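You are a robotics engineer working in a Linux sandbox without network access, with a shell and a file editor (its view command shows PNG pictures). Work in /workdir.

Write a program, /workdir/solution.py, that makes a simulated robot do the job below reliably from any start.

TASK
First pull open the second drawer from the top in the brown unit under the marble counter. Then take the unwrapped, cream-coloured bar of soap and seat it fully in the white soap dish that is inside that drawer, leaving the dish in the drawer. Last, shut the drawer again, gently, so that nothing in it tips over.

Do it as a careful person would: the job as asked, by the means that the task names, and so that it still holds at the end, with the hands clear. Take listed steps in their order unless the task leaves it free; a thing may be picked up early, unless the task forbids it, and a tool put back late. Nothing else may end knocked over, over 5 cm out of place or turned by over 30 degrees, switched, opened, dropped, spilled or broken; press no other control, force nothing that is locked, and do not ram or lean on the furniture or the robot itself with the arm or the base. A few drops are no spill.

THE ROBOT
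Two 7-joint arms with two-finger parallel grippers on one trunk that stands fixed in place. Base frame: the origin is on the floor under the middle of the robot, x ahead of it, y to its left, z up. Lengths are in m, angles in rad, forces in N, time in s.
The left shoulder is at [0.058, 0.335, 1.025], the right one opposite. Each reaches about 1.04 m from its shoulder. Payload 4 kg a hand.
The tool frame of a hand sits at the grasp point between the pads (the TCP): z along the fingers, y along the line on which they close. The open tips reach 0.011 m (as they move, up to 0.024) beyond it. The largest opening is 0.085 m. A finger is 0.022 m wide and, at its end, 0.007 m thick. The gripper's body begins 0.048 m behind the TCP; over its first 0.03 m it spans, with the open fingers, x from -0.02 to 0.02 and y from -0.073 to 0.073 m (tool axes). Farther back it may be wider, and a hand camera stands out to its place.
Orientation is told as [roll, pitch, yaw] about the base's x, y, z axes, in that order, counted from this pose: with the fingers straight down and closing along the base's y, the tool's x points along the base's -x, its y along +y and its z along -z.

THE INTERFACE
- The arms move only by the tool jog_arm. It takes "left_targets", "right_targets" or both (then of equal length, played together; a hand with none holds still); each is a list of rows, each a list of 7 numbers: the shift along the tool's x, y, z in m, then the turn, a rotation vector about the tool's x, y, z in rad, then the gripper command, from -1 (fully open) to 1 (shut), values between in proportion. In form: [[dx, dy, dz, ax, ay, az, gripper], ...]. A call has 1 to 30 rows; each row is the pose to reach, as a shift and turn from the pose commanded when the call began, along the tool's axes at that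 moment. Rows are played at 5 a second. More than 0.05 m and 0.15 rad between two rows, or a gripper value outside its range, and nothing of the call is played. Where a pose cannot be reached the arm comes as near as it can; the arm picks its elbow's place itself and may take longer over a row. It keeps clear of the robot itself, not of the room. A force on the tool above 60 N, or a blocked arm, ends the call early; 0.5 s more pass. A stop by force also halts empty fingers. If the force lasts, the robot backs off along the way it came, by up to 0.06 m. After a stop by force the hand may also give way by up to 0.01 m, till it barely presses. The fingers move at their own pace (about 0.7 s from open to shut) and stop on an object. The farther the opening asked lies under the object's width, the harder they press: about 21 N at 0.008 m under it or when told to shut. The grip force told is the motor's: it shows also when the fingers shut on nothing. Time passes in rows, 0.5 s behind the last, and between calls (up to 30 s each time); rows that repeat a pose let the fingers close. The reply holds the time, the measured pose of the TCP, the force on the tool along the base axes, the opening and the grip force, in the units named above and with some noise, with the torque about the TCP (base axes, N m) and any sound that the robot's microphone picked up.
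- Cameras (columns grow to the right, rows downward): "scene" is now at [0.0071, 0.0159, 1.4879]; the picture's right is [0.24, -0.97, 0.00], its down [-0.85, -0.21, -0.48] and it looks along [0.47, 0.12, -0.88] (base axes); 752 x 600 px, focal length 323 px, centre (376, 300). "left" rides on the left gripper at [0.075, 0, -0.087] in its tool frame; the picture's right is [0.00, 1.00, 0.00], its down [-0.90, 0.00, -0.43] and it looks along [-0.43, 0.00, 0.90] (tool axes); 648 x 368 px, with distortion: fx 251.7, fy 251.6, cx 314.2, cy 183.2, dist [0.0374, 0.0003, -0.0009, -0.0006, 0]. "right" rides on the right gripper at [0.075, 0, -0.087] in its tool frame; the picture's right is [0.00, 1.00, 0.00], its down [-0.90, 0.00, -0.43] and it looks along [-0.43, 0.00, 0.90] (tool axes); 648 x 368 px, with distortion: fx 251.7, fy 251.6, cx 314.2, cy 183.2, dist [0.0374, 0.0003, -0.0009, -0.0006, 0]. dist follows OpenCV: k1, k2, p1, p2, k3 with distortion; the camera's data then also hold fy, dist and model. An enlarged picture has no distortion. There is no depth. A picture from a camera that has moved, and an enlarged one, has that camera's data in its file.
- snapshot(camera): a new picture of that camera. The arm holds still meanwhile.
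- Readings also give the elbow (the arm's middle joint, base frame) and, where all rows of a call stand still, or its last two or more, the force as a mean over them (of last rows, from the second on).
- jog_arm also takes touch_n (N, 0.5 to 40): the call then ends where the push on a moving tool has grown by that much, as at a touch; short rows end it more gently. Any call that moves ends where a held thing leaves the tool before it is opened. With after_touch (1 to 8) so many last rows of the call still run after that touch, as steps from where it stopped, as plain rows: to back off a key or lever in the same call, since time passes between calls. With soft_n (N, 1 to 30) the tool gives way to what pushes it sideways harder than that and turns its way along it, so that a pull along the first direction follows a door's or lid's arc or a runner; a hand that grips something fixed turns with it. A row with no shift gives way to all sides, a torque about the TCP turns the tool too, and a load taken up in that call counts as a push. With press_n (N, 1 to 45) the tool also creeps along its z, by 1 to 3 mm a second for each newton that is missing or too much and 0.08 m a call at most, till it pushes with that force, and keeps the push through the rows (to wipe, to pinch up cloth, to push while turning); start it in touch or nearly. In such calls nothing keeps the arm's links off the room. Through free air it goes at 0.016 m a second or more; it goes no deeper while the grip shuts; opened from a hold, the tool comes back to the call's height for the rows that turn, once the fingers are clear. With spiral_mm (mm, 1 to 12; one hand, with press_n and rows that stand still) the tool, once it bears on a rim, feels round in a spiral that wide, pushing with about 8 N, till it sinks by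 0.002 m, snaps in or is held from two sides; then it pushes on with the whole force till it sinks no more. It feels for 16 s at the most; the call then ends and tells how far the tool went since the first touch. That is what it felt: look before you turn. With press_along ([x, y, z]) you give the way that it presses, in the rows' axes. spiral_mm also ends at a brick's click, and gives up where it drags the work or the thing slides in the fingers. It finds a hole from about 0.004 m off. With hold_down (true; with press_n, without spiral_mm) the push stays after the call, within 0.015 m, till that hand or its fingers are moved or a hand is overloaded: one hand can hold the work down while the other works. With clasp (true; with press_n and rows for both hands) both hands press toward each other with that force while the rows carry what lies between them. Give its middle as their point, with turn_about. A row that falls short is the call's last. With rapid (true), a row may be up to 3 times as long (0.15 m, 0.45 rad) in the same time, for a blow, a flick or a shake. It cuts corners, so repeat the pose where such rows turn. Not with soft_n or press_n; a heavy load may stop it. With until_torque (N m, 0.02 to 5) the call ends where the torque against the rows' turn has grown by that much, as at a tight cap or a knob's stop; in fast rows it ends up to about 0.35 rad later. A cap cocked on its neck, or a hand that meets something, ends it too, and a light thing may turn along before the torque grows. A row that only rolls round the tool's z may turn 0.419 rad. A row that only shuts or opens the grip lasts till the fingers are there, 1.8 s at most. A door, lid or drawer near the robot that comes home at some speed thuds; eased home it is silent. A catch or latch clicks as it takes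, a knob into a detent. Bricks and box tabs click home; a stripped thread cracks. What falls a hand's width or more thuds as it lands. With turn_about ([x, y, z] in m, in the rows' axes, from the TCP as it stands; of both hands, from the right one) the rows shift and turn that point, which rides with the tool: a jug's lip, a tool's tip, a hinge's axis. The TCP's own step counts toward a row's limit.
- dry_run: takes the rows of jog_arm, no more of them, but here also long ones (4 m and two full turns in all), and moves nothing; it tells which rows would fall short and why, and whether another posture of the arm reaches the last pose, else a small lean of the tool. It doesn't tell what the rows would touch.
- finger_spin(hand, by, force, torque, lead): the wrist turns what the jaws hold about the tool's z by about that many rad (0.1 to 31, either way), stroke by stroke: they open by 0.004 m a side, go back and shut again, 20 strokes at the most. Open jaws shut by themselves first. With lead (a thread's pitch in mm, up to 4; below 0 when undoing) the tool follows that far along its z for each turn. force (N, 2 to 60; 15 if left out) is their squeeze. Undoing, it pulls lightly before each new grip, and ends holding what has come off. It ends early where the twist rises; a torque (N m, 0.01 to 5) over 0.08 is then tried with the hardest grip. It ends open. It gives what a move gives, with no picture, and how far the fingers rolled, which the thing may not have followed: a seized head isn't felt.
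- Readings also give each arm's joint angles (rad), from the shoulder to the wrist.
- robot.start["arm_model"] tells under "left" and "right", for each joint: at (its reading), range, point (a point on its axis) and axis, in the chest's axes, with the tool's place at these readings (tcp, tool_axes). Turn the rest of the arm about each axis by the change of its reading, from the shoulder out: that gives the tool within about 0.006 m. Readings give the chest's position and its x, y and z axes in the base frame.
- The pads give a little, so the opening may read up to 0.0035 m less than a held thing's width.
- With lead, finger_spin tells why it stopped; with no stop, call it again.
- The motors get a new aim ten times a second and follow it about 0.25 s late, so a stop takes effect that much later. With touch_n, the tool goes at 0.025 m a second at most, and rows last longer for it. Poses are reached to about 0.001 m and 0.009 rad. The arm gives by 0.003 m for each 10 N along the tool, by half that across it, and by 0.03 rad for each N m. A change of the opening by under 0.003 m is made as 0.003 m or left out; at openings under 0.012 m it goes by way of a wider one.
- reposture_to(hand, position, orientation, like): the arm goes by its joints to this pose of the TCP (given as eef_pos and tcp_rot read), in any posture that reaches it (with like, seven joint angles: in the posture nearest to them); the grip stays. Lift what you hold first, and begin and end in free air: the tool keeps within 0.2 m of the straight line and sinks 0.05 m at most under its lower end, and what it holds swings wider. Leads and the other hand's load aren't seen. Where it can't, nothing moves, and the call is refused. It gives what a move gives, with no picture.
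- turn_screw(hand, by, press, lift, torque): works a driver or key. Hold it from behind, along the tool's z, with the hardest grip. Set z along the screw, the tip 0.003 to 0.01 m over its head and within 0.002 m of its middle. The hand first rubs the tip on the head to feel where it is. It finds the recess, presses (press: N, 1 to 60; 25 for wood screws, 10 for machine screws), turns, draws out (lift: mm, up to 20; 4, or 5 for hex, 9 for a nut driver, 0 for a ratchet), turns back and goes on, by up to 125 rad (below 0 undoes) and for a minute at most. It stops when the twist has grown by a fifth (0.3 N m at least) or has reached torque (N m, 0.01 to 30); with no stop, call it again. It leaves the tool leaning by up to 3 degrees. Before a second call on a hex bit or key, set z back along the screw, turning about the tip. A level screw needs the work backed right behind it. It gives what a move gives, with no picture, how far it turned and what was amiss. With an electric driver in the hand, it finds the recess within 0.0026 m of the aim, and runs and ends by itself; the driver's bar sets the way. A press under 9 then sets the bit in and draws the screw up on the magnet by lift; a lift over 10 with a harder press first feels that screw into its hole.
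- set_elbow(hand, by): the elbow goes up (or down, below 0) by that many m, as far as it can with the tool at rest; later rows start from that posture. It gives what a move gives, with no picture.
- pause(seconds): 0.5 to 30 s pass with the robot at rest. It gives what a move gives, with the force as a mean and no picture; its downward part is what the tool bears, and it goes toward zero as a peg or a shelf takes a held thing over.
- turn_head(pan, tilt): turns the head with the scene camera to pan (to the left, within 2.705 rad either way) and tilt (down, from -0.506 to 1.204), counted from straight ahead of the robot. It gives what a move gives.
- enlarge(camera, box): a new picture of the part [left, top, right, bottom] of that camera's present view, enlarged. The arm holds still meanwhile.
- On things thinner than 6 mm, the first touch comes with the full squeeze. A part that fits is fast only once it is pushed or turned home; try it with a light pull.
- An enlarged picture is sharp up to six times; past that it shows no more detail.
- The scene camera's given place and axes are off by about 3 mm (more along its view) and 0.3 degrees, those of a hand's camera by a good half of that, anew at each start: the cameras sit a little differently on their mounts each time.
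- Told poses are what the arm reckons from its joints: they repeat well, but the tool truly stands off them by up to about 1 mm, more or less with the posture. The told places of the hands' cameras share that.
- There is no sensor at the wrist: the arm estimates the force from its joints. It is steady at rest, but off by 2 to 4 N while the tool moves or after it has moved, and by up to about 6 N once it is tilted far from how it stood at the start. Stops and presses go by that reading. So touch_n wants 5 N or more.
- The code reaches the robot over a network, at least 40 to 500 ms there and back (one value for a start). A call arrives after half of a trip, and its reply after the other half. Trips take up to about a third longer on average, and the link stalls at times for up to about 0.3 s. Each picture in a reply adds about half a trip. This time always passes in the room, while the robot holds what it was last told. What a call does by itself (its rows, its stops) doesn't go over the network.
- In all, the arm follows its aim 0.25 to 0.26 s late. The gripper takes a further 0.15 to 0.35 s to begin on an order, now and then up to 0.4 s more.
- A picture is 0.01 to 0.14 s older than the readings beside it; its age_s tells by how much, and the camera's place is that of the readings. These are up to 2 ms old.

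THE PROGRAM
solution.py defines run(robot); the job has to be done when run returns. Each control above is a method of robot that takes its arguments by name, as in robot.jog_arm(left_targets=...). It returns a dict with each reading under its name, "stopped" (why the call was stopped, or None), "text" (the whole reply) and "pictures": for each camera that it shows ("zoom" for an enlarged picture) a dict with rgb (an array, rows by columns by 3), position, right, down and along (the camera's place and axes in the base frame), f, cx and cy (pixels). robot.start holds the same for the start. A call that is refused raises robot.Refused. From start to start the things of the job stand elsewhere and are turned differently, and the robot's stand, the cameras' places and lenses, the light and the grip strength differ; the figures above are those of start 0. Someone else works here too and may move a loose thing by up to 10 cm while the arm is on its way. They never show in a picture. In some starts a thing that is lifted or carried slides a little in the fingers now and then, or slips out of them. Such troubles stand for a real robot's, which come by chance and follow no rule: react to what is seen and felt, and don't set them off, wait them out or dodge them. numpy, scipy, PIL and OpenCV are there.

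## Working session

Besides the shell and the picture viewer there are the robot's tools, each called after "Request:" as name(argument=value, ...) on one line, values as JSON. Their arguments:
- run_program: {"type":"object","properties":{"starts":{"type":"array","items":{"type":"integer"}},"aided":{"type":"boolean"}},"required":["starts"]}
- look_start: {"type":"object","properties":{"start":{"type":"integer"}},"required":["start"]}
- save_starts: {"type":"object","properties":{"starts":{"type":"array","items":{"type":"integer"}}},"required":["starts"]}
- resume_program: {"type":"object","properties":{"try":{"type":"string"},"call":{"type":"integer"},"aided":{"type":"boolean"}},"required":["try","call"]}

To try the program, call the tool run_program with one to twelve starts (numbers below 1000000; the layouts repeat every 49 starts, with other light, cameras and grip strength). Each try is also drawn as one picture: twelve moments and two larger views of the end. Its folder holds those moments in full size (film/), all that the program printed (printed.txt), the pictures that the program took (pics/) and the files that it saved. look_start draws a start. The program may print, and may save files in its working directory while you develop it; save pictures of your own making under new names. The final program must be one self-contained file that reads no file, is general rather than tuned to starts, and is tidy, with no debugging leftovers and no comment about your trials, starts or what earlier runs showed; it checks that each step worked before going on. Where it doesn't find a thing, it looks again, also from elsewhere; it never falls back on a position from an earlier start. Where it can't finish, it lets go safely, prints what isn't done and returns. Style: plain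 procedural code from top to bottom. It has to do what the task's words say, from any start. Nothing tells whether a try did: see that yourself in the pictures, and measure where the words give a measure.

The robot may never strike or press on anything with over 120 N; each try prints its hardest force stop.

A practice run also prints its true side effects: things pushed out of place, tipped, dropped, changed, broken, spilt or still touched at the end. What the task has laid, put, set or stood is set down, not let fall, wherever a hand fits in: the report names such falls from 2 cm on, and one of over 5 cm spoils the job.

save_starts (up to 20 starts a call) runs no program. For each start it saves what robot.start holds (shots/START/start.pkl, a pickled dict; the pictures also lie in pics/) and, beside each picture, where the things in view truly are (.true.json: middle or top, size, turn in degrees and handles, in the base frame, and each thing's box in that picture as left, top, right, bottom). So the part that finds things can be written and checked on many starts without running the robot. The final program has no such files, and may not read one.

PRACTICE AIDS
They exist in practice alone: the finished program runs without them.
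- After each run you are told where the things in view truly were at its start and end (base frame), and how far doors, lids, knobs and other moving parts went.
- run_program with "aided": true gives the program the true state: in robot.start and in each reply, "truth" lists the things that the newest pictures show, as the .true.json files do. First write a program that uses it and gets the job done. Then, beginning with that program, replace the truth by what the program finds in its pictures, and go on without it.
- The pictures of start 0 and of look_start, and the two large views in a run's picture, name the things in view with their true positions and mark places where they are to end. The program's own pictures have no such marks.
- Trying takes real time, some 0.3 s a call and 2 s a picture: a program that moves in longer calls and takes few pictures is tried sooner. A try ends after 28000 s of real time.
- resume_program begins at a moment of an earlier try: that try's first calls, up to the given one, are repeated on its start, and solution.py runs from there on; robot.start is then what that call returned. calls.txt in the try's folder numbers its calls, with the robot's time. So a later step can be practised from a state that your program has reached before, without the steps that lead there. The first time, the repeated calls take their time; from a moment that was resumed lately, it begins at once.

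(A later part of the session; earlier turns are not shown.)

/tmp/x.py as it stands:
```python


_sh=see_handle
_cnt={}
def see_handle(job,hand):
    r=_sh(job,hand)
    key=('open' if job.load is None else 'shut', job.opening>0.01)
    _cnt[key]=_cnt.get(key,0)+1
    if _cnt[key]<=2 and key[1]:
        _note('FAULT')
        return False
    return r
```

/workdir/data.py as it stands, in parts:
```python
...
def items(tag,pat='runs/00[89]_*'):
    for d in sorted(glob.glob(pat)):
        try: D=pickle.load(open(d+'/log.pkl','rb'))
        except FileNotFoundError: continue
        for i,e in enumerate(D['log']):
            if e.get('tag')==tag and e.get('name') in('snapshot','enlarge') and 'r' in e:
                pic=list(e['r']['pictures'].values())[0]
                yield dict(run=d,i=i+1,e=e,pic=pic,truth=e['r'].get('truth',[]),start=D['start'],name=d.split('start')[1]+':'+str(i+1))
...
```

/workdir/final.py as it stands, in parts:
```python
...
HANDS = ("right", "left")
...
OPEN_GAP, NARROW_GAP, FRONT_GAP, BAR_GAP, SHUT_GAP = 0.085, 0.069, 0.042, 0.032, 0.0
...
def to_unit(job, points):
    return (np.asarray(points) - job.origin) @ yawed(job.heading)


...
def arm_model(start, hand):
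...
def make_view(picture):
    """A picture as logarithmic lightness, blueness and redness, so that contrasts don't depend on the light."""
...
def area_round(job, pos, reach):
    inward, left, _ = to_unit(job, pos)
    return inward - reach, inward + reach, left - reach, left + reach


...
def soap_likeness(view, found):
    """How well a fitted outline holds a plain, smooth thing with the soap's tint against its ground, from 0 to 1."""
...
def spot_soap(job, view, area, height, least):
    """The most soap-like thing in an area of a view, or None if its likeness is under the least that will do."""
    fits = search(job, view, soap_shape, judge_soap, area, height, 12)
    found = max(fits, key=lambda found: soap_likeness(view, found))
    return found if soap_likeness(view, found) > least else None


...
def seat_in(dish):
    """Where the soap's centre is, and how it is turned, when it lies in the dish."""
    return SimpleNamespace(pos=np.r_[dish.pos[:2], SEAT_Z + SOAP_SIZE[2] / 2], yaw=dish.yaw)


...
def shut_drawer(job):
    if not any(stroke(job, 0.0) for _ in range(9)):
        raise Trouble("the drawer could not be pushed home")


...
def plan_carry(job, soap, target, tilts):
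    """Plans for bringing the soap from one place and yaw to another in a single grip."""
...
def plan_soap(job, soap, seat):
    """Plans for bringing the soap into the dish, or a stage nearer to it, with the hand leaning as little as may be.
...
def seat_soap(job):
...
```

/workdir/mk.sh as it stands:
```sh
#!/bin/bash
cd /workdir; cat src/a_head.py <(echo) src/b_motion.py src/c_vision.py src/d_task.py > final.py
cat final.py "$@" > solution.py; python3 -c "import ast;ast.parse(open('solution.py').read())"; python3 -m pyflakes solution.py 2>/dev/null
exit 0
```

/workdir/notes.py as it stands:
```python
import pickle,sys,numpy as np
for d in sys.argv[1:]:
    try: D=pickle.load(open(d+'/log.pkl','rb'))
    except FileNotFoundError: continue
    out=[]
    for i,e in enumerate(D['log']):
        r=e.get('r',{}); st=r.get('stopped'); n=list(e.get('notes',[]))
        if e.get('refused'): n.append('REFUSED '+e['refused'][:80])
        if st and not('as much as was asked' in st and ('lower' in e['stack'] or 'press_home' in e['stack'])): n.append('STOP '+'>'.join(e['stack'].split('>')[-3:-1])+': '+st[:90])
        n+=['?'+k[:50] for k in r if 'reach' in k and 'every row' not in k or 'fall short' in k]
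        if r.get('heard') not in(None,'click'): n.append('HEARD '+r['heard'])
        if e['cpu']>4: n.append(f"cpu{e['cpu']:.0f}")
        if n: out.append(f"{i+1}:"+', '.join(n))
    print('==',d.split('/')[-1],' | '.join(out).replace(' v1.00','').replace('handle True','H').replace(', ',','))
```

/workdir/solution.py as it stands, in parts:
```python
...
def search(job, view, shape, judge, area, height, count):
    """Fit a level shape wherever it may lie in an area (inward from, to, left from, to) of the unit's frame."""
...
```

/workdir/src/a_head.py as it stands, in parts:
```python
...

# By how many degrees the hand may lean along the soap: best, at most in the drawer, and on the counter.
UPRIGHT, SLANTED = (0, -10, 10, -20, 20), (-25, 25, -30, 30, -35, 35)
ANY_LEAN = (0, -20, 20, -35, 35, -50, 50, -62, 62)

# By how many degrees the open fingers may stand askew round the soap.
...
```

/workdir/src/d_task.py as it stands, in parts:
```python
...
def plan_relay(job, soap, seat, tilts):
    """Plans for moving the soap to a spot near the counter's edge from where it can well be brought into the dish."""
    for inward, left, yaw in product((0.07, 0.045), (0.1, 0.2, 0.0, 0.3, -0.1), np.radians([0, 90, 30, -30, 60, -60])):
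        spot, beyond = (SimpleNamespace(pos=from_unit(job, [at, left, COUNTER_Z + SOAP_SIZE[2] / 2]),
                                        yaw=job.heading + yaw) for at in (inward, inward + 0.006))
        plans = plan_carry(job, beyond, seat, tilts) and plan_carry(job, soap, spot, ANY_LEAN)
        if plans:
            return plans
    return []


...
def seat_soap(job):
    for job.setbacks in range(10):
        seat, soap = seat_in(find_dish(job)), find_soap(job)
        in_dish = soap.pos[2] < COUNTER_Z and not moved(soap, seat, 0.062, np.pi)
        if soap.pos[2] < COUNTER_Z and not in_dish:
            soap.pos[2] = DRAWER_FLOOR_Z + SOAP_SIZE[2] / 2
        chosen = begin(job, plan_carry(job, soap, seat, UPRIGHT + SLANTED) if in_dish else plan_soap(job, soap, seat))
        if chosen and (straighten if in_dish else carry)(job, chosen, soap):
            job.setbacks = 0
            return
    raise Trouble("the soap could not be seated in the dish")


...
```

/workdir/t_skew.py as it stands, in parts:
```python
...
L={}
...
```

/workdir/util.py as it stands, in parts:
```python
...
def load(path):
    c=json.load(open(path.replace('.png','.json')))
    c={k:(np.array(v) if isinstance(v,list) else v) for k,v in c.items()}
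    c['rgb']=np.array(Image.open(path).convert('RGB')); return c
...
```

```bash
cd /workdir && head -12 t_cover.py | cut -c1-200; cat > t_lean.py <<'E'
from t_skew import *
from collections import Counter
SETS={'A':(0,-20,20,-35,35,-50,50,-62,62),'B':(0,-20,20,-35,35,50,62)}
def one(a):
    s,n=a; job,dish,sp=L[s]; r=np.random.default_rng(77*s+n); soap=NS(pos=sp.pos.copy(),yaw=sp.yaw)
    if n:
        d=r.uniform(0,2*np.pi); soap.pos[:2]+=r.uniform(.04,.1)*np.array([np.cos(d),np.sin(d)]); soap.yaw+=r.uniform(-.3,.3)
    if V.to_unit(job,soap.pos)[0]<.03: return None
    out={}
    for k,v in SETS.items():
        V.ANY_LEAN=v; job.rng=np.random.default_rng(n); job.setbacks=0
        t=time.process_time(); P=V.plan_soap(job,soap,V.seat_in(dish))
        out[k]=(round(np.degrees(P[0].tilt)),P[0].hand[0],P[0].target.pos[2]>.7) if P else None
        if k=='A' and P and min(np.degrees(p.tilt) for p in P[:3])>-45 : out['B']=out['A']; break
    least=V.plan_carry(job,soap,soap,SETS['B'])
    return s,n,out,(round(np.degrees(least[0].tilt)) if least else None)
if __name__=='__main__':
    with Pool(2) as P: R=[r for r in P.map(one,[(s,n) for s in L for n in range(6)],1) if r]
    pickle.dump(R,open('/tmp/lean.pkl','wb'))
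    for k in SETS: print(k,sorted(Counter(999 if r[2][k] is None else r[2][k][0] for r in R).items()))
    for r in R:
        if r[2]['A']!=r[2]['B'] or r[2]['B'] is None or (abs(r[2]['B'][0])>=35 and r[3] is not None and abs(r[3])<abs(r[2]['B'][0])-15): print(r)
E
time timeout 570 python3 t_lean.py
```

```text
from t_plan import *
import sys
def first(run):
    D=pickle.load(open(run+'/log.pkl','rb'))
    for i,e in enumerate(D['log']):
        if e.get('tag')=='find_soap': return i+1
runs={}
for d in sorted(glob.glob('runs/01[4-9]_*')): runs[int(d.split('start')[1])]=d
def setup(s):
    run=runs[s]; i=first(run); job,T,D=job_at(run,i)
    d=[thing(e['r']['truth'],'soap dish') for e in D['log'] if 'r' in e and e['r'].get('truth') and thing(e['r']['truth'],'soap dish')][0]
    d=[thing(e['r']['truth'],'soap dish') for e in D['log'][i-3:] if 'r' in e and e['r'].get('truth') and thing(e['r']['truth'],'soap dish')][0]
A [(-35, 29), (-20, 34), (-10, 39), (0, 119), (10, 14), (20, 7), (50, 10), (62, 15), (999, 1)]
B [(-35, 29), (-20, 34), (-10, 39), (0, 119), (10, 14), (20, 7), (50, 10), (62, 15), (999, 1)]
(43, 0, {'A': (62, 'l', np.True_), 'B': (62, 'l', np.True_)}, -35)
(43, 2, {'A': (62, 'l', np.True_), 'B': (62, 'l', np.True_)}, -35)
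(43, 4, {'A': (62, 'l', np.True_), 'B': (62, 'l', np.True_)}, -20)
(47, 4, {'A': None, 'B': None}, None)
real	2m56.662s
user	5m49.515s
sys	0m0.664s
```

```bash
cd /workdir && cat > t_176.py <<'E'
from t_skew import *
from PIL import Image
job,dish,sp=L[29]
def view(f):
    j=json.load(open(f+'.json')); j['rgb']=np.array(Image.open(f+'.png').convert('RGB')); return V.make_view(j)
v=view('runs/033_start176/pics/079_left'); soap=V.spot_soap(job,v,V.area_round(job,sp.pos,0.12),0.763,0.05)
print(V.to_unit(job,sp.pos).round(3),V.to_unit(job,soap.pos).round(3),np.degrees(soap.yaw-job.heading).round())
for f in ('040','047','055','063','070'):
    v=view(f'runs/033_start176/pics/{f}_right'); r=V.spot_soap(job,v,V.area_round(job,soap.pos,0.06),0.763,0.0)
    print(f,'camera height',(v.eye[2]-0.748).round(3),'elev',np.degrees(np.arcsin((v.eye[2]-0.763)/np.linalg.norm(v.eye-soap.pos))).round(),None if r is None else (((r.pos-soap.pos)*1000).round(),round(float(V.soap_likeness(v,r)),2)))
for name,lean in (('A',(0,-20,20,-35,35,-50,50,-62,62)),('B',(0,-20,20,-35,35,50,62))):
    V.ANY_LEAN=lean
    for k in range(5):
        job.setbacks=k+1; P=V.plan_soap(job,soap,V.seat_in(dish))
        print(name,[(p.hand[0],round(np.degrees(p.tilt))) for p in P[:5]],V.to_unit(job,P[0].target.pos)[:2].round(3),np.degrees(P[0].target.yaw-job.heading).round())
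E
python3 t_176.py
```

```text
[0.047 0.091 0.763] [0.066 0.045 0.763] 42.0
040 camera height 0.08 elev 18.0 (array([ 5., 39.,  0.]), 0.27)
047 camera height 0.08 elev 18.0 (array([ 3., 42.,  0.]), 0.22)
055 camera height 0.079 elev 18.0 (array([ 6., 40.,  0.]), 0.27)
063 camera height 0.039 elev 6.0 (array([13., 48.,  0.]), 0.03)
070 camera height 0.039 elev 6.0 (array([-12.,  52.,   0.]), 0.03)
A [('r', -50), ('r', -50), ('r', -50), ('r', -50), ('r', -50)] [0.07 0.1 ] 0.0
A [('r', -50), ('r', -50), ('r', -50), ('r', -50), ('r', -50)] [0.07 0.1 ] 0.0
A [('r', -62), ('r', -62), ('r', -50), ('r', -50), ('r', -62)] [0.07 0.1 ] 0.0
A [('r', -62), ('r', -62), ('r', -62), ('r', -62), ('r', -62)] [0.07 0.1 ] 0.0
A [('r', -62), ('r', -62), ('r', -62), ('r', -62), ('r', -62)] [0.07 0.1 ] 0.0
B [('r', 50), ('r', 50), ('r', 50), ('r', 50), ('r', 50)] [0.07 0.1 ] 0.0
B [('r', 50), ('r', 50), ('r', 50), ('r', 50), ('r', 50)] [0.07 0.1 ] 0.0
B [('r', 50), ('r', 50), ('r', 50), ('r', 50), ('r', 50)] [0.07 0.1 ] 0.0
B [('r', 50), ('r', 50), ('r', 50), ('r', 50), ('r', 50)] [0.07 0.1 ] 0.0
B [('r', 62), ('r', 62), ('r', 62), ('r', 62), ('r', 50)] [0.07 0.1 ] 0.0
```

```bash
cd /workdir && python3 - <<'E'
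p='src/a_head.py'; s=open(p).read()
old='''ANY_LEAN = (0, -20, 20, -35, 35, -50, 50, -62, 62)
'''
assert old in s
s=s.replace(old,'''ANY_LEAN = (0, -20, 20, -35, 35, 50, 62)
''')
old='''# By how many degrees the hand may lean along the soap: best, at most in the drawer, and on the counter.
'''
assert old in s
s=s.replace(old,old+'''# Under zero the camera is on the low side, from where a steep lean would show the soap too flatly.
''')
open(p,'w').write(s)
p='src/d_task.py'; s=open(p).read()
old='''    """Plans for moving the soap to a spot near the counter's edge from where it can well be brought into the dish."""
    for inward, left, yaw in product((0.07, 0.045), (0.1, 0.2, 0.0, 0.3, -0.1), np.radians([0, 90, 30, -30, 60, -60])):
'''
new='''    """Plans for moving the soap to a spot near the counter's edge from where it can well be brought into the dish.

    After repeated setbacks the spots are tried in another order, as they lead to other grips.
    """
    spots = list(product((0.1, 0.2, 0.0, 0.3, -0.1), np.radians([0, 90, 30, -30, 60, -60])))
    if job.setbacks > 1:
        job.rng.shuffle(spots)
    for inward, (left, yaw) in product((0.07, 0.045), spots):
'''
assert old in s
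s=s.replace(old,new).replace("for job.setbacks in range(10):","for job.setbacks in range(12):")
open(p,'w').write(s)
E
./mk.sh && awk 'length>120' solution.py | wc -l && diff final_032.py solution.py; sed -i "s/for name,lean in .*/for name,lean in (('new',V.ANY_LEAN),):/" t_176.py; python3 t_176.py | tail -5; cp solution.py final_034.py
```

```text
0
64a65
> # Under zero the camera is on the low side, from where a steep lean would show the soap too flatly.
66c67
< ANY_LEAN = (0, -20, 20, -35, 35, -50, 50, -62, 62)
---
> ANY_LEAN = (0, -20, 20, -35, 35, 50, 62)
968,969c969,976
<     """Plans for moving the soap to a spot near the counter's edge from where it can well be brought into the dish."""
<     for inward, left, yaw in product((0.07, 0.045), (0.1, 0.2, 0.0, 0.3, -0.1), np.radians([0, 90, 30, -30, 60, -60])):
---
>     """Plans for moving the soap to a spot near the counter's edge from where it can well be brought into the dish.
> 
>     After repeated setbacks the spots are tried in another order, as they lead to other grips.
>     """
>     spots = list(product((0.1, 0.2, 0.0, 0.3, -0.1), np.radians([0, 90, 30, -30, 60, -60])))
>     if job.setbacks > 1:
>         job.rng.shuffle(spots)
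>     for inward, (left, yaw) in product((0.07, 0.045), spots):
1126c1133
<     for job.setbacks in range(10):
---
>     for job.setbacks in range(12):
new [('r', 50), ('r', 50), ('r', 50), ('r', 50), ('r', 50)] [0.07 0.1 ] 0.0
new [('r', 50), ('r', 50), ('r', 50), ('r', 50), ('r', 50)] [0.07 0.2 ] 0.0
new [('r', 50), ('r', 50), ('r', 50), ('r', 50), ('r', 50)] [0.07 0.2 ] -30.0
new [('r', 50), ('r', 50), ('r', 50), ('r', 50), ('r', 50)] [0.07 0.2 ] 0.0
new [('r', 50), ('r', 50), ('r', 50), ('r', 50), ('r', 50)] [0.07 0.2 ] 0.0
```

Request:
run_program(starts=[176])

```text
start 176: the program ran to its end; ended at 112 s after 56 calls; force stops 0; side effects: none; picture: runs/034_start176/film.png
truly, at the start (base frame, m): second vanity drawer middle [0.976, 0.293, 0.538], slid to 0.0 (shut 0.0, open 0.575); bar of soap middle [0.735, 0.18, 0.763], turned 88.0 degrees
truly, at the end (base frame, m): second vanity drawer middle [0.976, 0.293, 0.538], slid to 0.0 (shut 0.0, open 0.575); bar of soap middle [0.886, 0.257, 0.555], turned 72.0 degrees; soap dish middle [0.887, 0.253, 0.542], turned 72.0 degrees; lid middle [0.761, 0.318, 0.578], turned -45.0 degrees; body butter jar middle [0.761, 0.318, 0.555], turned -45.0 degrees; top vanity drawer middle [0.976, 0.293, 0.653], slid to 0.0 (shut 0.0, open 0.575); medicine box middle [1.072, 0.134, 0.561], turned -40.0 degrees; lid middle [0.959, 0.361, 0.578], turned -45.0 degrees; medicine box middle [1.104, 0.166, 0.561], turned -48.0 degrees; third vanity drawer middle [0.976, 0.293, 0.423], slid to 0.0 (shut 0.0, open 0.575); clay mask jar middle [0.959, 0.361, 0.555], turned -45.0 degrees
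truly, parts that move: second vanity drawer slides from 0 (shut) to 575 (open) mm: 0 at the start, 0 to 342.4 on the way, 0 at the end; top vanity drawer slides from 0 (shut) to 575 (open) mm: 0 at the start, 0 to 0 on the way, 0 at the end; third vanity drawer slides from 0 (shut) to 575 (open) mm: 0 at the start, 0 to 0 on the way, 0 at the end; bottom vanity drawer slides from 0 (shut) to 575 (open) mm: 0 at the start, 0 to 0 on the way, 0 at the end
```

```bash
cd /workdir && sed -n 20,25p runs/033_start176/calls.txt | tr '\n' ';' && python3 - <<'E'
import sys,json,pickle,numpy as np
sys.argv=['x','0']
from t_skew import *
from PIL import Image
job=L[29][0]
f='runs/033_start176/pics/000_scene'; j=json.load(open(f+'.json')); j['rgb']=np.array(Image.open(f+'.png').convert('RGB'))
st=pickle.load(open('shots/29/start.pkl','rb'))
keep={k:json.loads(json.dumps(st[k],default=lambda a:np.asarray(a).tolist())) for k in('arm_model','chest position','chest axes')}
open('/tmp/x.py','w').write(f'''

_K={keep!r}
def run(robot):
    start={{**_K,**{{k:v for k,v in robot.start.items() if k in _K}}}}
    job=SimpleNamespace(robot=robot,reading=robot.start,rng=np.random.default_rng(0),opening=0.343,load=None,setbacks=0,
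        scene=make_view(robot.snapshot(camera="scene")["pictures"]["scene"]),arms={{h:arm_model(start,h) for h in HANDS}},gap={{"left":OPEN_GAP,"right":BAR_GAP}},
        origin=np.array({job.origin.tolist()}),heading={float(job.heading)})
    seat_soap(job); shut_drawer(job)
''')
E
./mk.sh /tmp/x.py src/z_dev.py
```

```text
20 46.0 s snapshot;21 49.3 s jog_arm;22 49.6 s snapshot;23 51.3 s jog_arm;24 51.6 s enlarge;25 52.5 s enlarge;
```

Request:
resume_program(try="runs/033_start176", call=23, aided=true)

```text
start 176: the program ran to its end; ended at 180 s after 66 calls; force stops 0; side effects: none; picture: runs/035_start176/film.png
truly, at the start (base frame, m): second vanity drawer middle [0.976, 0.293, 0.538], slid to 0.0 (shut 0.0, open 0.575); bar of soap middle [0.735, 0.18, 0.763], turned 88.0 degrees
truly, at the end (base frame, m): second vanity drawer middle [0.976, 0.293, 0.538], slid to 0.0 (shut 0.0, open 0.575); bar of soap middle [0.889, 0.255, 0.555], turned 72.0 degrees; soap dish middle [0.887, 0.253, 0.542], turned 72.0 degrees; lid middle [0.761, 0.318, 0.578], turned -45.0 degrees; body butter jar middle [0.761, 0.318, 0.555], turned -45.0 degrees; top vanity drawer middle [0.976, 0.293, 0.653], slid to 0.0 (shut 0.0, open 0.575); medicine box middle [1.072, 0.134, 0.561], turned -40.0 degrees; lid middle [0.959, 0.361, 0.578], turned -45.0 degrees; medicine box middle [1.104, 0.166, 0.561], turned -48.0 degrees; third vanity drawer middle [0.976, 0.293, 0.423], slid to 0.0 (shut 0.0, open 0.575); clay mask jar middle [0.959, 0.361, 0.555], turned -45.0 degrees
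truly, parts that move: second vanity drawer slides from 0 (shut) to 575 (open) mm: 0 at the start, 0 to 343 on the way, 0 at the end; top vanity drawer slides from 0 (shut) to 575 (open) mm: 0 at the start, 0 to 0 on the way, 0 at the end; third vanity drawer slides from 0 (shut) to 575 (open) mm: 0 at the start, 0 to 0 on the way, 0 at the end; bottom vanity drawer slides from 0 (shut) to 575 (open) mm: 0 at the start, 0 to 0 on the way, 0 at the end
```

```bash
cd /workdir && python3 notes.py runs/035_* | cut -c1-1200; ./mk.sh && cmp solution.py final_034.py && echo clean
```

```text
== 035_start176 2:dish s0.57 e[-4,2] 0d | 3:soap s0.86 v0.78 e[-3,7] 0d L0.26 | 8:r tilt50 relay | 9:soap s0.86 e[3,0] -3d L0.66 | 11:soap s0.86 e[2,-1] -1d L0.60 | 14:load [0,0,11] true [-1,0,12] tilt3 | 19:lower 0.7 | 23:dish s0.55 e[-4,2] 0d | 24:soap s0.87 e[8,-1] -3d L0.51 | 27:l tilt0 | 28:soap s0.73 e[3,-1] 0d L0.26 | 30:soap s0.65 e[-1,1] -0d L0.18 | 33:load [1,0,8] true [-2,1,9] tilt0 | 37:load [-2,0,8] true [-1,0,9] tilt0,dish s0.71 v0.70 e[3,2] -0d | 40:load [-1,0,8] true [-1,0,9] tilt0,hover s0.64 v0.47 e[3,1] 0d | 43:lower 0.5 | 48:dish s0.58 e[1,2] -0d,soap s0.84 e[0,3] -2d L0.25,seated True | 53:r grip[35,0]>0.00 | 54:H o0.343 e[-2,-1] 0.2d
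clean
```

Request:
run_program(starts=[201,204,206,209,212,216,219,224,227,233,239,242])

```text
start 201: the program ran to its end; ended at 174 s after 93 calls; force stops 0; side effects: none; picture: runs/036_start201/film.png
truly, at the start (base frame, m): second vanity drawer middle [0.799, 0.329, 0.538], slid to 0.0 (shut 0.0, open 0.575); bar of soap middle [0.715, 0.238, 0.763], turned 47.0 degrees
truly, at the end (base frame, m): second vanity drawer middle [0.799, 0.329, 0.538], slid to 0.0 (shut 0.0, open 0.575); bar of soap middle [0.745, 0.155, 0.555], turned 14.0 degrees; soap dish middle [0.745, 0.156, 0.542], turned -168.0 degrees; lid middle [0.584, 0.354, 0.578], turned -45.0 degrees; body butter jar middle [0.584, 0.354, 0.555], turned -45.0 degrees; top vanity drawer middle [0.799, 0.329, 0.653], slid to 0.0 (shut 0.0, open 0.575); medicine box middle [0.895, 0.17, 0.561], turned -40.0 degrees; lid middle [0.782, 0.396, 0.578], turned -45.0 degrees; clay mask jar middle [0.782, 0.396, 0.555], turned -45.0 degrees; medicine box middle [0.927, 0.202, 0.561], turned -48.0 degrees; third vanity drawer middle [0.799, 0.329, 0.423], slid to 0.0 (shut 0.0, open 0.575)
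truly, parts that move: second vanity drawer slides from 0 (shut) to 575 (open) mm: 0 at the start, 0 to 342.1 on the way, 0 at the end; top vanity drawer slides from 0 (shut) to 575 (open) mm: 0 at the start, 0 to 0 on the way, 0 at the end; third vanity drawer slides from 0 (shut) to 575 (open) mm: 0 at the start, 0 to 0 on the way, 0 at the end; bottom vanity drawer slides from 0 (shut) to 575 (open) mm: 0 at the start, 0 to 0 on the way, 0 at the end; socket switch turns from -7 (shut) to 7 (open) degrees: -7 at the start, -7 to -7 on the way, -7 at the end

start 204: the program ran to its end; ended at 165 s after 75 calls; force stops 0; side effects: none; picture: runs/036_start204/film.png
truly, at the start (base frame, m): second vanity drawer middle [0.87, 0.47, 0.538], slid to 0.0 (shut 0.0, open 0.575); bar of soap middle [0.65, 0.636, 0.763], turned -123.0 degrees
truly, at the end (base frame, m): second vanity drawer middle [0.87, 0.47, 0.538], slid to 0.0 (shut 0.0, open 0.575); bar of soap middle [0.845, 0.39, 0.555], turned -134.0 degrees; lid middle [0.655, 0.495, 0.578], turned -45.0 degrees; body butter jar middle [0.655, 0.495, 0.555], turned -45.0 degrees; soap dish middle [0.843, 0.39, 0.542], turned 46.0 degrees; top vanity drawer middle [0.87, 0.47, 0.653], slid to 0.0 (shut 0.0, open 0.575); medicine box middle [0.966, 0.312, 0.561], turned -40.0 degrees; lid middle [0.853, 0.538, 0.578], turned -45.0 degrees; medicine box middle [0.998, 0.343, 0.561], turned -48.0 degrees; clay mask jar middle [0.853, 0.538, 0.555], turned -45.0 degrees; third vanity drawer middle [0.87, 0.47, 0.423], slid to 0.0 (shut 0.0, open 0.575)
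truly, parts that move: second vanity drawer slides from 0 (shut) to 575 (open) mm: 0 at the start, 0 to 341.6 on the way, 0 at the end; top vanity drawer slides from 0 (shut) to 575 (open) mm: 0 at the start, 0 to 0 on the way, 0 at the end; third vanity drawer slides from 0 (shut) to 575 (open) mm: 0 at the start, 0 to 0 on the way, 0 at the end; bottom vanity drawer slides from 0 (shut) to 575 (open) mm: 0 at the start, 0 to 0 on the way, 0 at the end

start 206: the program ran to its end; ended at 199 s after 90 calls; force stops 0; side effects: none; picture: runs/036_start206/film.png
truly, at the start (base frame, m): second vanity drawer middle [0.729, 0.399, 0.538], slid to 0.0 (shut 0.0, open 0.575); bar of soap middle [0.657, 0.302, 0.763], turned 94.0 degrees; top vanity drawer middle [0.729, 0.399, 0.653], slid to 0.0 (shut 0.0, open 0.575); blue cloth middle [0.914, 0.372, 0.749], its own corners [[0.913, 0.165, 0.749], [1.113, 0.362, 0.749], [0.919, 0.568, 0.749], [0.717, 0.371, 0.749]], 100% lying open
truly, at the end (base frame, m): second vanity drawer middle [0.729, 0.399, 0.538], slid to 0.0 (shut 0.0, open 0.575); bar of soap middle [0.733, 0.17, 0.555], turned 31.0 degrees; soap dish middle [0.732, 0.168, 0.542], turned -151.0 degrees; lid middle [0.513, 0.424, 0.578], turned -45.0 degrees; top vanity drawer middle [0.729, 0.399, 0.653], slid to 0.0 (shut 0.0, open 0.575); medicine box middle [0.824, 0.24, 0.561], turned -40.0 degrees; lid middle [0.711, 0.467, 0.578], turned -45.0 degrees; medicine box middle [0.856, 0.272, 0.561], turned -48.0 degrees; third vanity drawer middle [0.729, 0.399, 0.423], slid to 0.0 (shut 0.0, open 0.575); clay mask jar middle [0.711, 0.467, 0.555], turned -45.0 degrees
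truly, parts that move: second vanity drawer slides from 0 (shut) to 575 (open) mm: 0 at the start, 0 to 349.8 on the way, 0 at the end; top vanity drawer slides from 0 (shut) to 575 (open) mm: 0 at the start, 0 to 0 on the way, 0 at the end; third vanity drawer slides from 0 (shut) to 575 (open) mm: 0 at the start, 0 to 0 on the way, 0 at the end; bottom vanity drawer slides from 0 (shut) to 575 (open) mm: 0 at the start, 0 to 0 on the way, 0 at the end

start 209: the program ran to its end; ended at 174 s after 92 calls; force stops 0; side effects: none; picture: runs/036_start209/film.png
truly, at the start (base frame, m): second vanity drawer middle [0.87, 0.258, 0.538], slid to 0.0 (shut 0.0, open 0.575); bar of soap middle [0.556, 0.22, 0.763], turned -70.0 degrees
truly, at the end (base frame, m): second vanity drawer middle [0.87, 0.258, 0.538], slid to 0.0 (shut 0.0, open 0.575); bar of soap middle [0.864, 0.044, 0.555], turned 34.0 degrees; soap dish middle [0.863, 0.041, 0.542], turned 34.0 degrees; lid middle [0.655, 0.283, 0.578], turned -45.0 degrees; body butter jar middle [0.655, 0.283, 0.555], turned -45.0 degrees; top vanity drawer middle [0.87, 0.258, 0.653], slid to 0.0 (shut 0.0, open 0.575); medicine box middle [0.966, 0.099, 0.561], turned -40.0 degrees; lid middle [0.853, 0.325, 0.578], turned -45.0 degrees; medicine box middle [0.998, 0.131, 0.561], turned -48.0 degrees; third vanity drawer middle [0.87, 0.258, 0.423], slid to 0.0 (shut 0.0, open 0.575); clay mask jar middle [0.853, 0.325, 0.555], turned -45.0 degrees
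truly, parts that move: second vanity drawer slides from 0 (shut) to 575 (open) mm: 0 at the start, 0 to 340.1 on the way, 0 at the end; top vanity drawer slides from 0 (shut) to 575 (open) mm: 0 at the start, 0 to 0 on the way, 0 at the end; third vanity drawer slides from 0 (shut) to 575 (open) mm: 0 at the start, 0 to 0 on the way, 0 at the end; bottom vanity drawer slides from 0 (shut) to 575 (open) mm: 0 at the start, 0 to 0 on the way, 0 at the end

start 212: the program ran to its end; ended at 202 s after 92 calls; force stops 0; side effects: none; picture: runs/036_start212/film.png
truly, at the start (base frame, m): second vanity drawer middle [0.799, 0.329, 0.538], slid to 0.0 (shut 0.0, open 0.575); bar of soap middle [0.71, 0.241, 0.763], turned -126.0 degrees; top vanity drawer middle [0.799, 0.329, 0.653], slid to 0.0 (shut 0.0, open 0.575)
truly, at the end (base frame, m): second vanity drawer middle [0.799, 0.329, 0.538], slid to 0.0 (shut 0.0, open 0.575); bar of soap middle [0.761, 0.168, 0.555], turned -66.0 degrees; soap dish middle [0.762, 0.17, 0.542], turned -67.0 degrees; lid middle [0.584, 0.354, 0.578], turned -45.0 degrees; body butter jar middle [0.584, 0.354, 0.555], turned -45.0 degrees; top vanity drawer middle [0.799, 0.329, 0.653], slid to 0.0 (shut 0.0, open 0.575); medicine box middle [0.895, 0.17, 0.561], turned -40.0 degrees; lid middle [0.782, 0.396, 0.578], turned -45.0 degrees; clay mask jar middle [0.782, 0.396, 0.555], turned -45.0 degrees; third vanity drawer middle [0.799, 0.329, 0.423], slid to 0.0 (shut 0.0, open 0.575); medicine box middle [0.927, 0.202, 0.561], turned -48.0 degrees
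truly, parts that move: second vanity drawer slides from 0 (shut) to 575 (open) mm: 0 at the start, 0 to 338.1 on the way, 0 at the end; top vanity drawer slides from 0 (shut) to 575 (open) mm: 0 at the start, 0 to 0 on the way, 0 at the end; third vanity drawer slides from 0 (shut) to 575 (open) mm: 0 at the start, 0 to 0 on the way, 0 at the end; bottom vanity drawer slides from 0 (shut) to 575 (open) mm: 0 at the start, 0 to 0 on the way, 0 at the end

start 216: the program ran to its end; ended at 188 s after 105 calls; force stops 0; side effects: none; picture: runs/036_start216/film.png
truly, at the start (base frame, m): second vanity drawer middle [0.87, 0.4, 0.538], slid to 0.0 (shut 0.0, open 0.575); bar of soap middle [0.735, 0.217, 0.763], turned 159.0 degrees
truly, at the end (base frame, m): second vanity drawer middle [0.87, 0.4, 0.538], slid to 0.0 (shut 0.0, open 0.575); bar of soap middle [0.905, 0.145, 0.555], turned 169.0 degrees; lid middle [0.655, 0.425, 0.578], turned -45.0 degrees; body butter jar middle [0.655, 0.425, 0.555], turned -45.0 degrees; soap dish middle [0.905, 0.145, 0.542], turned -12.0 degrees; top vanity drawer middle [0.87, 0.4, 0.653], slid to 0.0 (shut 0.0, open 0.575); medicine box middle [0.966, 0.241, 0.561], turned -40.0 degrees; lid middle [0.853, 0.467, 0.578], turned -45.0 degrees; third vanity drawer middle [0.87, 0.4, 0.423], slid to 0.0 (shut 0.0, open 0.575); medicine box middle [0.998, 0.273, 0.561], turned -48.0 degrees; clay mask jar middle [0.853, 0.467, 0.555], turned -45.0 degrees
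truly, parts that move: second vanity drawer slides from 0 (shut) to 575 (open) mm: 0 at the start, 0 to 345.7 on the way, 0 at the end; top vanity drawer slides from 0 (shut) to 575 (open) mm: 0 at the start, 0 to 0 on the way, 0 at the end; third vanity drawer slides from 0 (shut) to 575 (open) mm: 0 at the start, 0 to 0 on the way, 0 at the end; bottom vanity drawer slides from 0 (shut) to 575 (open) mm: 0 at the start, 0 to 0 on the way, 0 at the end; socket switch turns from -7 (shut) to 7 (open) degrees: -7 at the start, -7 to -7 on the way, -7 at the end

start 219: the program ran to its end; ended at 122 s after 57 calls; force stops 0; side effects: none; picture: runs/036_start219/film.png
truly, at the start (base frame, m): second vanity drawer middle [0.87, 0.329, 0.538], slid to 0.0 (shut 0.0, open 0.575); bar of soap middle [0.82, 0.201, 0.763], turned 38.0 degrees
truly, at the end (base frame, m): second vanity drawer middle [0.87, 0.329, 0.538], slid to 0.0 (shut 0.0, open 0.575); bar of soap middle [0.797, 0.232, 0.555], turned 7.0 degrees; soap dish middle [0.797, 0.231, 0.542], turned -173.0 degrees; lid middle [0.655, 0.354, 0.578], turned -45.0 degrees; body butter jar middle [0.655, 0.354, 0.555], turned -45.0 degrees; top vanity drawer middle [0.87, 0.329, 0.653], slid to 0.0 (shut 0.0, open 0.575); medicine box middle [0.966, 0.17, 0.561], turned -40.0 degrees; lid middle [0.853, 0.396, 0.578], turned -45.0 degrees; clay mask jar middle [0.853, 0.396, 0.555], turned -45.0 degrees; third vanity drawer middle [0.87, 0.329, 0.423], slid to 0.0 (shut 0.0, open 0.575); medicine box middle [0.998, 0.202, 0.561], turned -48.0 degrees
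truly, parts that move: second vanity drawer slides from 0 (shut) to 575 (open) mm: 0 at the start, 0 to 342.9 on the way, 0 at the end; top vanity drawer slides from 0 (shut) to 575 (open) mm: 0 at the start, 0 to 0 on the way, 0 at the end; third vanity drawer slides from 0 (shut) to 575 (open) mm: 0 at the start, 0 to 0 on the way, 0 at the end; bottom vanity drawer slides from 0 (shut) to 575 (open) mm: 0 at the start, 0 to 0 on the way, 0 at the end

start 224: the program ran to its end; ended at 213 s after 100 calls; force stops 0; side effects: none; picture: runs/036_start224/film.png
truly, at the start (base frame, m): second vanity drawer middle [0.799, 0.4, 0.538], slid to 0.0 (shut 0.0, open 0.575); bar of soap middle [0.546, 0.479, 0.763], turned 111.0 degrees; top vanity drawer middle [0.799, 0.4, 0.653], slid to 0.0 (shut 0.0, open 0.575)
truly, at the end (base frame, m): second vanity drawer middle [0.799, 0.4, 0.538], slid to 0.0 (shut 0.0, open 0.575); bar of soap middle [0.778, 0.189, 0.555], turned 46.0 degrees; soap dish middle [0.778, 0.188, 0.542], turned -134.0 degrees; lid middle [0.584, 0.424, 0.578], turned -45.0 degrees; top vanity drawer middle [0.799, 0.4, 0.653], slid to 0.0 (shut 0.0, open 0.575); medicine box middle [0.895, 0.241, 0.561], turned -40.0 degrees; lid middle [0.782, 0.467, 0.578], turned -45.0 degrees; third vanity drawer middle [0.799, 0.4, 0.423], slid to 0.0 (shut 0.0, open 0.575); clay mask jar middle [0.782, 0.467, 0.555], turned -45.0 degrees; medicine box middle [0.927, 0.273, 0.561], turned -48.0 degrees
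truly, parts that move: second vanity drawer slides from 0 (shut) to 575 (open) mm: 0 at the start, 0 to 346 on the way, 0 at the end; top vanity drawer slides from 0 (shut) to 575 (open) mm: 0 at the start, 0 to 0 on the way, 0 at the end; third vanity drawer slides from 0 (shut) to 575 (open) mm: 0 at the start, 0 to 0 on the way, 0 at the end; bottom vanity drawer slides from 0 (shut) to 575 (open) mm: 0 at the start, 0 to 0 on the way, 0 at the end

start 227: the program ran to its end; ended at 185 s after 97 calls; force stops 0; side effects: none; picture: runs/036_start227/film.png
truly, at the start (base frame, m): second vanity drawer middle [0.799, 0.4, 0.538], slid to 0.0 (shut 0.0, open 0.575); bar of soap middle [0.655, 0.207, 0.763], turned -160.0 degrees
truly, at the end (base frame, m): second vanity drawer middle [0.799, 0.4, 0.538], slid to 0.0 (shut 0.0, open 0.575); bar of soap middle [0.806, 0.166, 0.555], turned 177.0 degrees; soap dish middle [0.806, 0.165, 0.542], turned 1.0 degrees; lid middle [0.584, 0.424, 0.578], turned -45.0 degrees; body butter jar middle [0.584, 0.424, 0.555], turned -45.0 degrees; top vanity drawer middle [0.799, 0.4, 0.653], slid to 0.0 (shut 0.0, open 0.575); medicine box middle [0.895, 0.241, 0.561], turned -40.0 degrees; lid middle [0.782, 0.467, 0.578], turned -45.0 degrees; medicine box middle [0.927, 0.273, 0.561], turned -48.0 degrees; clay mask jar middle [0.782, 0.467, 0.555], turned -45.0 degrees; third vanity drawer middle [0.799, 0.4, 0.423], slid to 0.0 (shut 0.0, open 0.575)
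truly, parts that move: second vanity drawer slides from 0 (shut) to 575 (open) mm: 0 at the start, 0 to 346.7 on the way, 0 at the end; top vanity drawer slides from 0 (shut) to 575 (open) mm: 0 at the start, 0 to 0 on the way, 0 at the end; third vanity drawer slides from 0 (shut) to 575 (open) mm: 0 at the start, 0 to 0 on the way, 0 at the end; bottom vanity drawer slides from 0 (shut) to 575 (open) mm: 0 at the start, 0 to 0 on the way, 0 at the end; socket switch turns from -7 (shut) to 7 (open) degrees: -7 at the start, -7 to -7 on the way, -7 at the end

start 233: the program ran to its end; ended at 133 s after 67 calls; force stops 0; side effects: none; picture: runs/036_start233/film.png
truly, at the start (base frame, m): second vanity drawer middle [0.87, 0.258, 0.538], slid to 0.0 (shut 0.0, open 0.575); bar of soap middle [0.653, 0.171, 0.763], turned -44.0 degrees
truly, at the end (base frame, m): second vanity drawer middle [0.87, 0.258, 0.538], slid to 0.0 (shut 0.0, open 0.575); bar of soap middle [0.783, 0.168, 0.555], turned -149.0 degrees; soap dish middle [0.784, 0.171, 0.542], turned 31.0 degrees; lid middle [0.655, 0.283, 0.578], turned -45.0 degrees; body butter jar middle [0.655, 0.283, 0.555], turned -45.0 degrees; top vanity drawer middle [0.87, 0.258, 0.653], slid to 0.0 (shut 0.0, open 0.575); medicine box middle [0.966, 0.099, 0.561], turned -40.0 degrees; lid middle [0.853, 0.325, 0.578], turned -45.0 degrees; clay mask jar middle [0.853, 0.325, 0.555], turned -45.0 degrees; third vanity drawer middle [0.87, 0.258, 0.423], slid to 0.0 (shut 0.0, open 0.575); medicine box middle [0.998, 0.131, 0.561], turned -48.0 degrees
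truly, parts that move: second vanity drawer slides from 0 (shut) to 575 (open) mm: 0 at the start, 0 to 346.2 on the way, 0 at the end; top vanity drawer slides from 0 (shut) to 575 (open) mm: 0 at the start, 0 to 0 on the way, 0 at the end; third vanity drawer slides from 0 (shut) to 575 (open) mm: 0 at the start, 0 to 0 on the way, 0 at the end; bottom vanity drawer slides from 0 (shut) to 575 (open) mm: 0 at the start, 0 to 0 on the way, 0 at the end

start 239: the program ran to its end; ended at 251 s after 124 calls; force stops 0; side effects: none; picture: runs/036_start239/film.png
truly, at the start (base frame, m): second vanity drawer middle [0.998, -0.233, 0.538], slid to 0.0 (shut 0.0, open 0.575); bar of soap middle [0.834, 0.086, 0.763], turned 108.0 degrees
truly, at the end (base frame, m): second vanity drawer middle [0.998, -0.233, 0.538], slid to 0.0 (shut 0.0, open 0.575); bar of soap middle [0.897, -0.194, 0.555], turned -146.0 degrees; soap dish middle [0.899, -0.195, 0.542], turned 34.0 degrees; top vanity drawer middle [0.998, -0.233, 0.653], slid to 0.0 (shut 0.0, open 0.575); medicine box middle [0.953, -0.413, 0.561], turned -85.0 degrees; lid middle [1.033, -0.173, 0.578], turned -90.0 degrees; medicine box middle [0.998, -0.413, 0.561], turned -93.0 degrees; third vanity drawer middle [0.998, -0.233, 0.423], slid to 0.0 (shut 0.0, open 0.575); clay mask jar middle [1.033, -0.173, 0.555], turned -90.0 degrees; blue cloth middle [1.109, -0.384, 0.749], its own corners [[0.962, -0.529, 0.749], [1.243, -0.532, 0.749], [1.251, -0.249, 0.749], [0.969, -0.245, 0.749]], 100% lying open
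truly, parts that move: second vanity drawer slides from 0 (shut) to 575 (open) mm: 0 at the start, 0 to 345.1 on the way, 0 at the end; top vanity drawer slides from 0 (shut) to 575 (open) mm: 0 at the start, 0 to 0 on the way, 0 at the end; third vanity drawer slides from 0 (shut) to 575 (open) mm: 0 at the start, 0 to 0 on the way, 0 at the end; bottom vanity drawer slides from 0 (shut) to 575 (open) mm: 0 at the start, 0 to 0 on the way, 0 at the end

start 242: the program ran to its end; ended at 134 s after 72 calls; force stops 0; side effects: none; picture: runs/036_start242/film.png
truly, at the start (base frame, m): second vanity drawer middle [0.87, 0.329, 0.538], slid to 0.0 (shut 0.0, open 0.575); bar of soap middle [0.778, 0.284, 0.763], turned -22.0 degrees
truly, at the end (base frame, m): second vanity drawer middle [0.87, 0.329, 0.538], slid to 0.0 (shut 0.0, open 0.575); bar of soap middle [0.825, 0.228, 0.555], turned -83.0 degrees; soap dish middle [0.824, 0.229, 0.542], turned -84.0 degrees; lid middle [0.655, 0.354, 0.578], turned -45.0 degrees; body butter jar middle [0.655, 0.354, 0.555], turned -45.0 degrees; medicine box middle [0.966, 0.17, 0.561], turned -40.0 degrees; top vanity drawer middle [0.87, 0.329, 0.653], slid to 0.0 (shut 0.0, open 0.575); medicine box middle [0.998, 0.202, 0.561], turned -48.0 degrees; lid middle [0.853, 0.396, 0.578], turned -45.0 degrees; third vanity drawer middle [0.87, 0.329, 0.423], slid to 0.0 (shut 0.0, open 0.575); clay mask jar middle [0.853, 0.396, 0.555], turned -45.0 degrees
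truly, parts that move: second vanity drawer slides from 0 (shut) to 575 (open) mm: 0 at the start, 0 to 340.9 on the way, 0 at the end; top vanity drawer slides from 0 (shut) to 575 (open) mm: 0 at the start, 0 to 0 on the way, 0 at the end; third vanity drawer slides from 0 (shut) to 575 (open) mm: 0 at the start, 0 to 0 on the way, 0 at the end; bottom vanity drawer slides from 0 (shut) to 575 (open) mm: 0 at the start, 0 to 0 on the way, 0 at the end
```

```bash
cd /workdir && cmp solution.py final_034.py && cmp solution.py runs/036_start242/solution.py && echo same && cat runs/036_*/printed.txt runs/034_*/printed.txt | wc -c && python3 - <<'E'
import glob,re,os
from PIL import Image,ImageDraw
L=dict(jog_arm='j',reposture_to='R',dry_run='d',snapshot='S',enlarge='E',turn_head='H')
tiles=[]
for d in sorted(glob.glob('runs/036_*'),key=lambda d:int(d.split('start')[1])):
    seq=''.join(L.get(l.split()[3],'?') for l in open(d+'/calls.txt'))
    a=seq.index('E'); b=max(m.end() for m in re.finditer('jjjjS',seq))
    print(d[9:].ljust(9),seq[:a].count('d'),re.sub('[ER]+j?[ER]*','-',seq[a:b]),seq[b:].count('d'))
    hand=[f for f in sorted(glob.glob(d+'/pics/*.png')) if re.search(r'_(left|right)\.png',f) and '/000_' not in f]
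    S=[m.start() for m in re.finditer('S',seq)]
    k=max(i for i,p in enumerate(S) if seq[p-4:p]=='jjjj')
    im=Image.open(hand[k]).convert('RGB').crop((184,20,444,280)).resize((200,200))
    ImageDraw.Draw(im).text((4,4),d[9:],fill=(255,255,0)); tiles.append(im)
M=Image.new('RGB',(200*6,200*2))
for i,t in enumerate(tiles): M.paste(t,(200*(i%6),200*(i//6)))
M.save('pics/seated_036.jpg',quality=88)
E
```

```text
same
0
start201  2 -dSjSjjSjjjSjjSjjjjjjjS 2
start204  1 -dSjSjjSjjjjj-dSjSjjSjjjSjjSjjjjjjjS 1
start206  2 -dSjSjjSjjjSjjSjjjjjjjS 2
start209  1 -dSjSj-dSjSjjSjjjjjjjj-dSjSjjSjjjSjjSjjjjjjjS 1
start212  2 -dSjSjjSjjjSjjSjjjjjjjS 2
start216  1 -dSjSjjSjjjSjjSjjjjjjS-dS-dSSjSjjSjjjjjS-dSSjSjjSjjjjjjS 1
start219  1 -dSjSjjSjjjSjjSjjjjjjjS 1
start224  2 -dSjSj-dSjSjjSjjjSjjSjjjjjjjS 2
start227  2 -dSjSj-dSjSjjSjjjSjjSjjjjjjS 2
start233  1 -dSjSj-dSjSjjSjjjSjjSjjjjjjjS 1
start239  3 -dSjSjjSjjjjjjjj-dSjSjjSjjjSjjSjjjjjjjS 2
start242  1 -dSjSjjSjjjjj-dSjSjjSjjjSjjSjjjjjjjS 1
```

View /workdir/pics/seated_036.jpg

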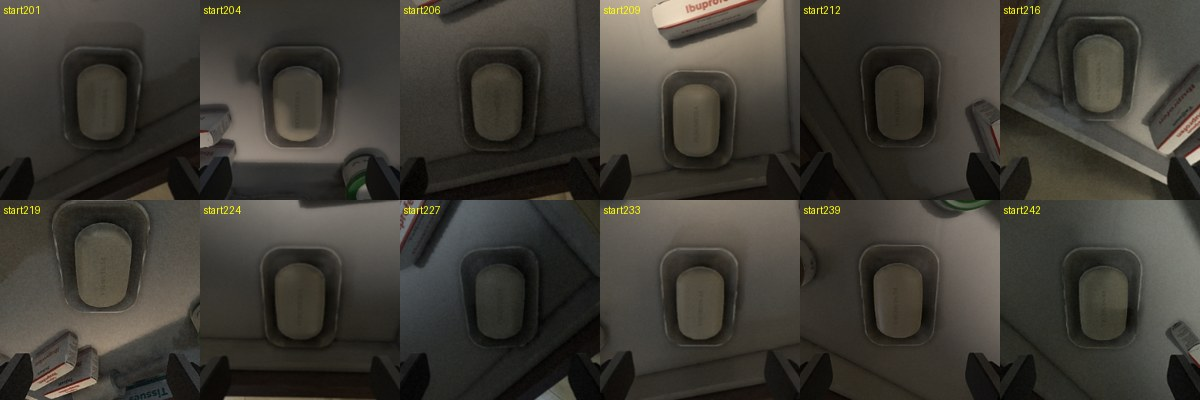

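```bash
cd /workdir && python3 - <<'E'
import glob,re,os
from PIL import Image,ImageDraw
def hands(s): return [f for f in sorted(glob.glob(f'runs/036_start{s}/pics/*.png')) if re.search(r'_(left|right)\.png',f) and '/000_' not in f]
h=hands(216); print(len(h))
fs=[h[k] for k in (5,6,7,8,11,12,13,16)]+[hands(204)[3],hands(204)[4],hands(242)[3],hands(242)[4]]
M=Image.new('RGB',(300*4,240*3))
for i,f in enumerate(fs):
    im=Image.open(f).convert('RGB').crop((124,20,504,324)).resize((300,240)).point(lambda v:int(255*(v/255)**0.75))
    ImageDraw.Draw(im).text((4,4),f.split('start')[1][:3]+' '+os.path.basename(f),fill=(255,255,0)); M.paste(im,(300*(i%4),240*(i//4)))
M.save('pics/odd_036.jpg',quality=88)
E
```

```text
19
```

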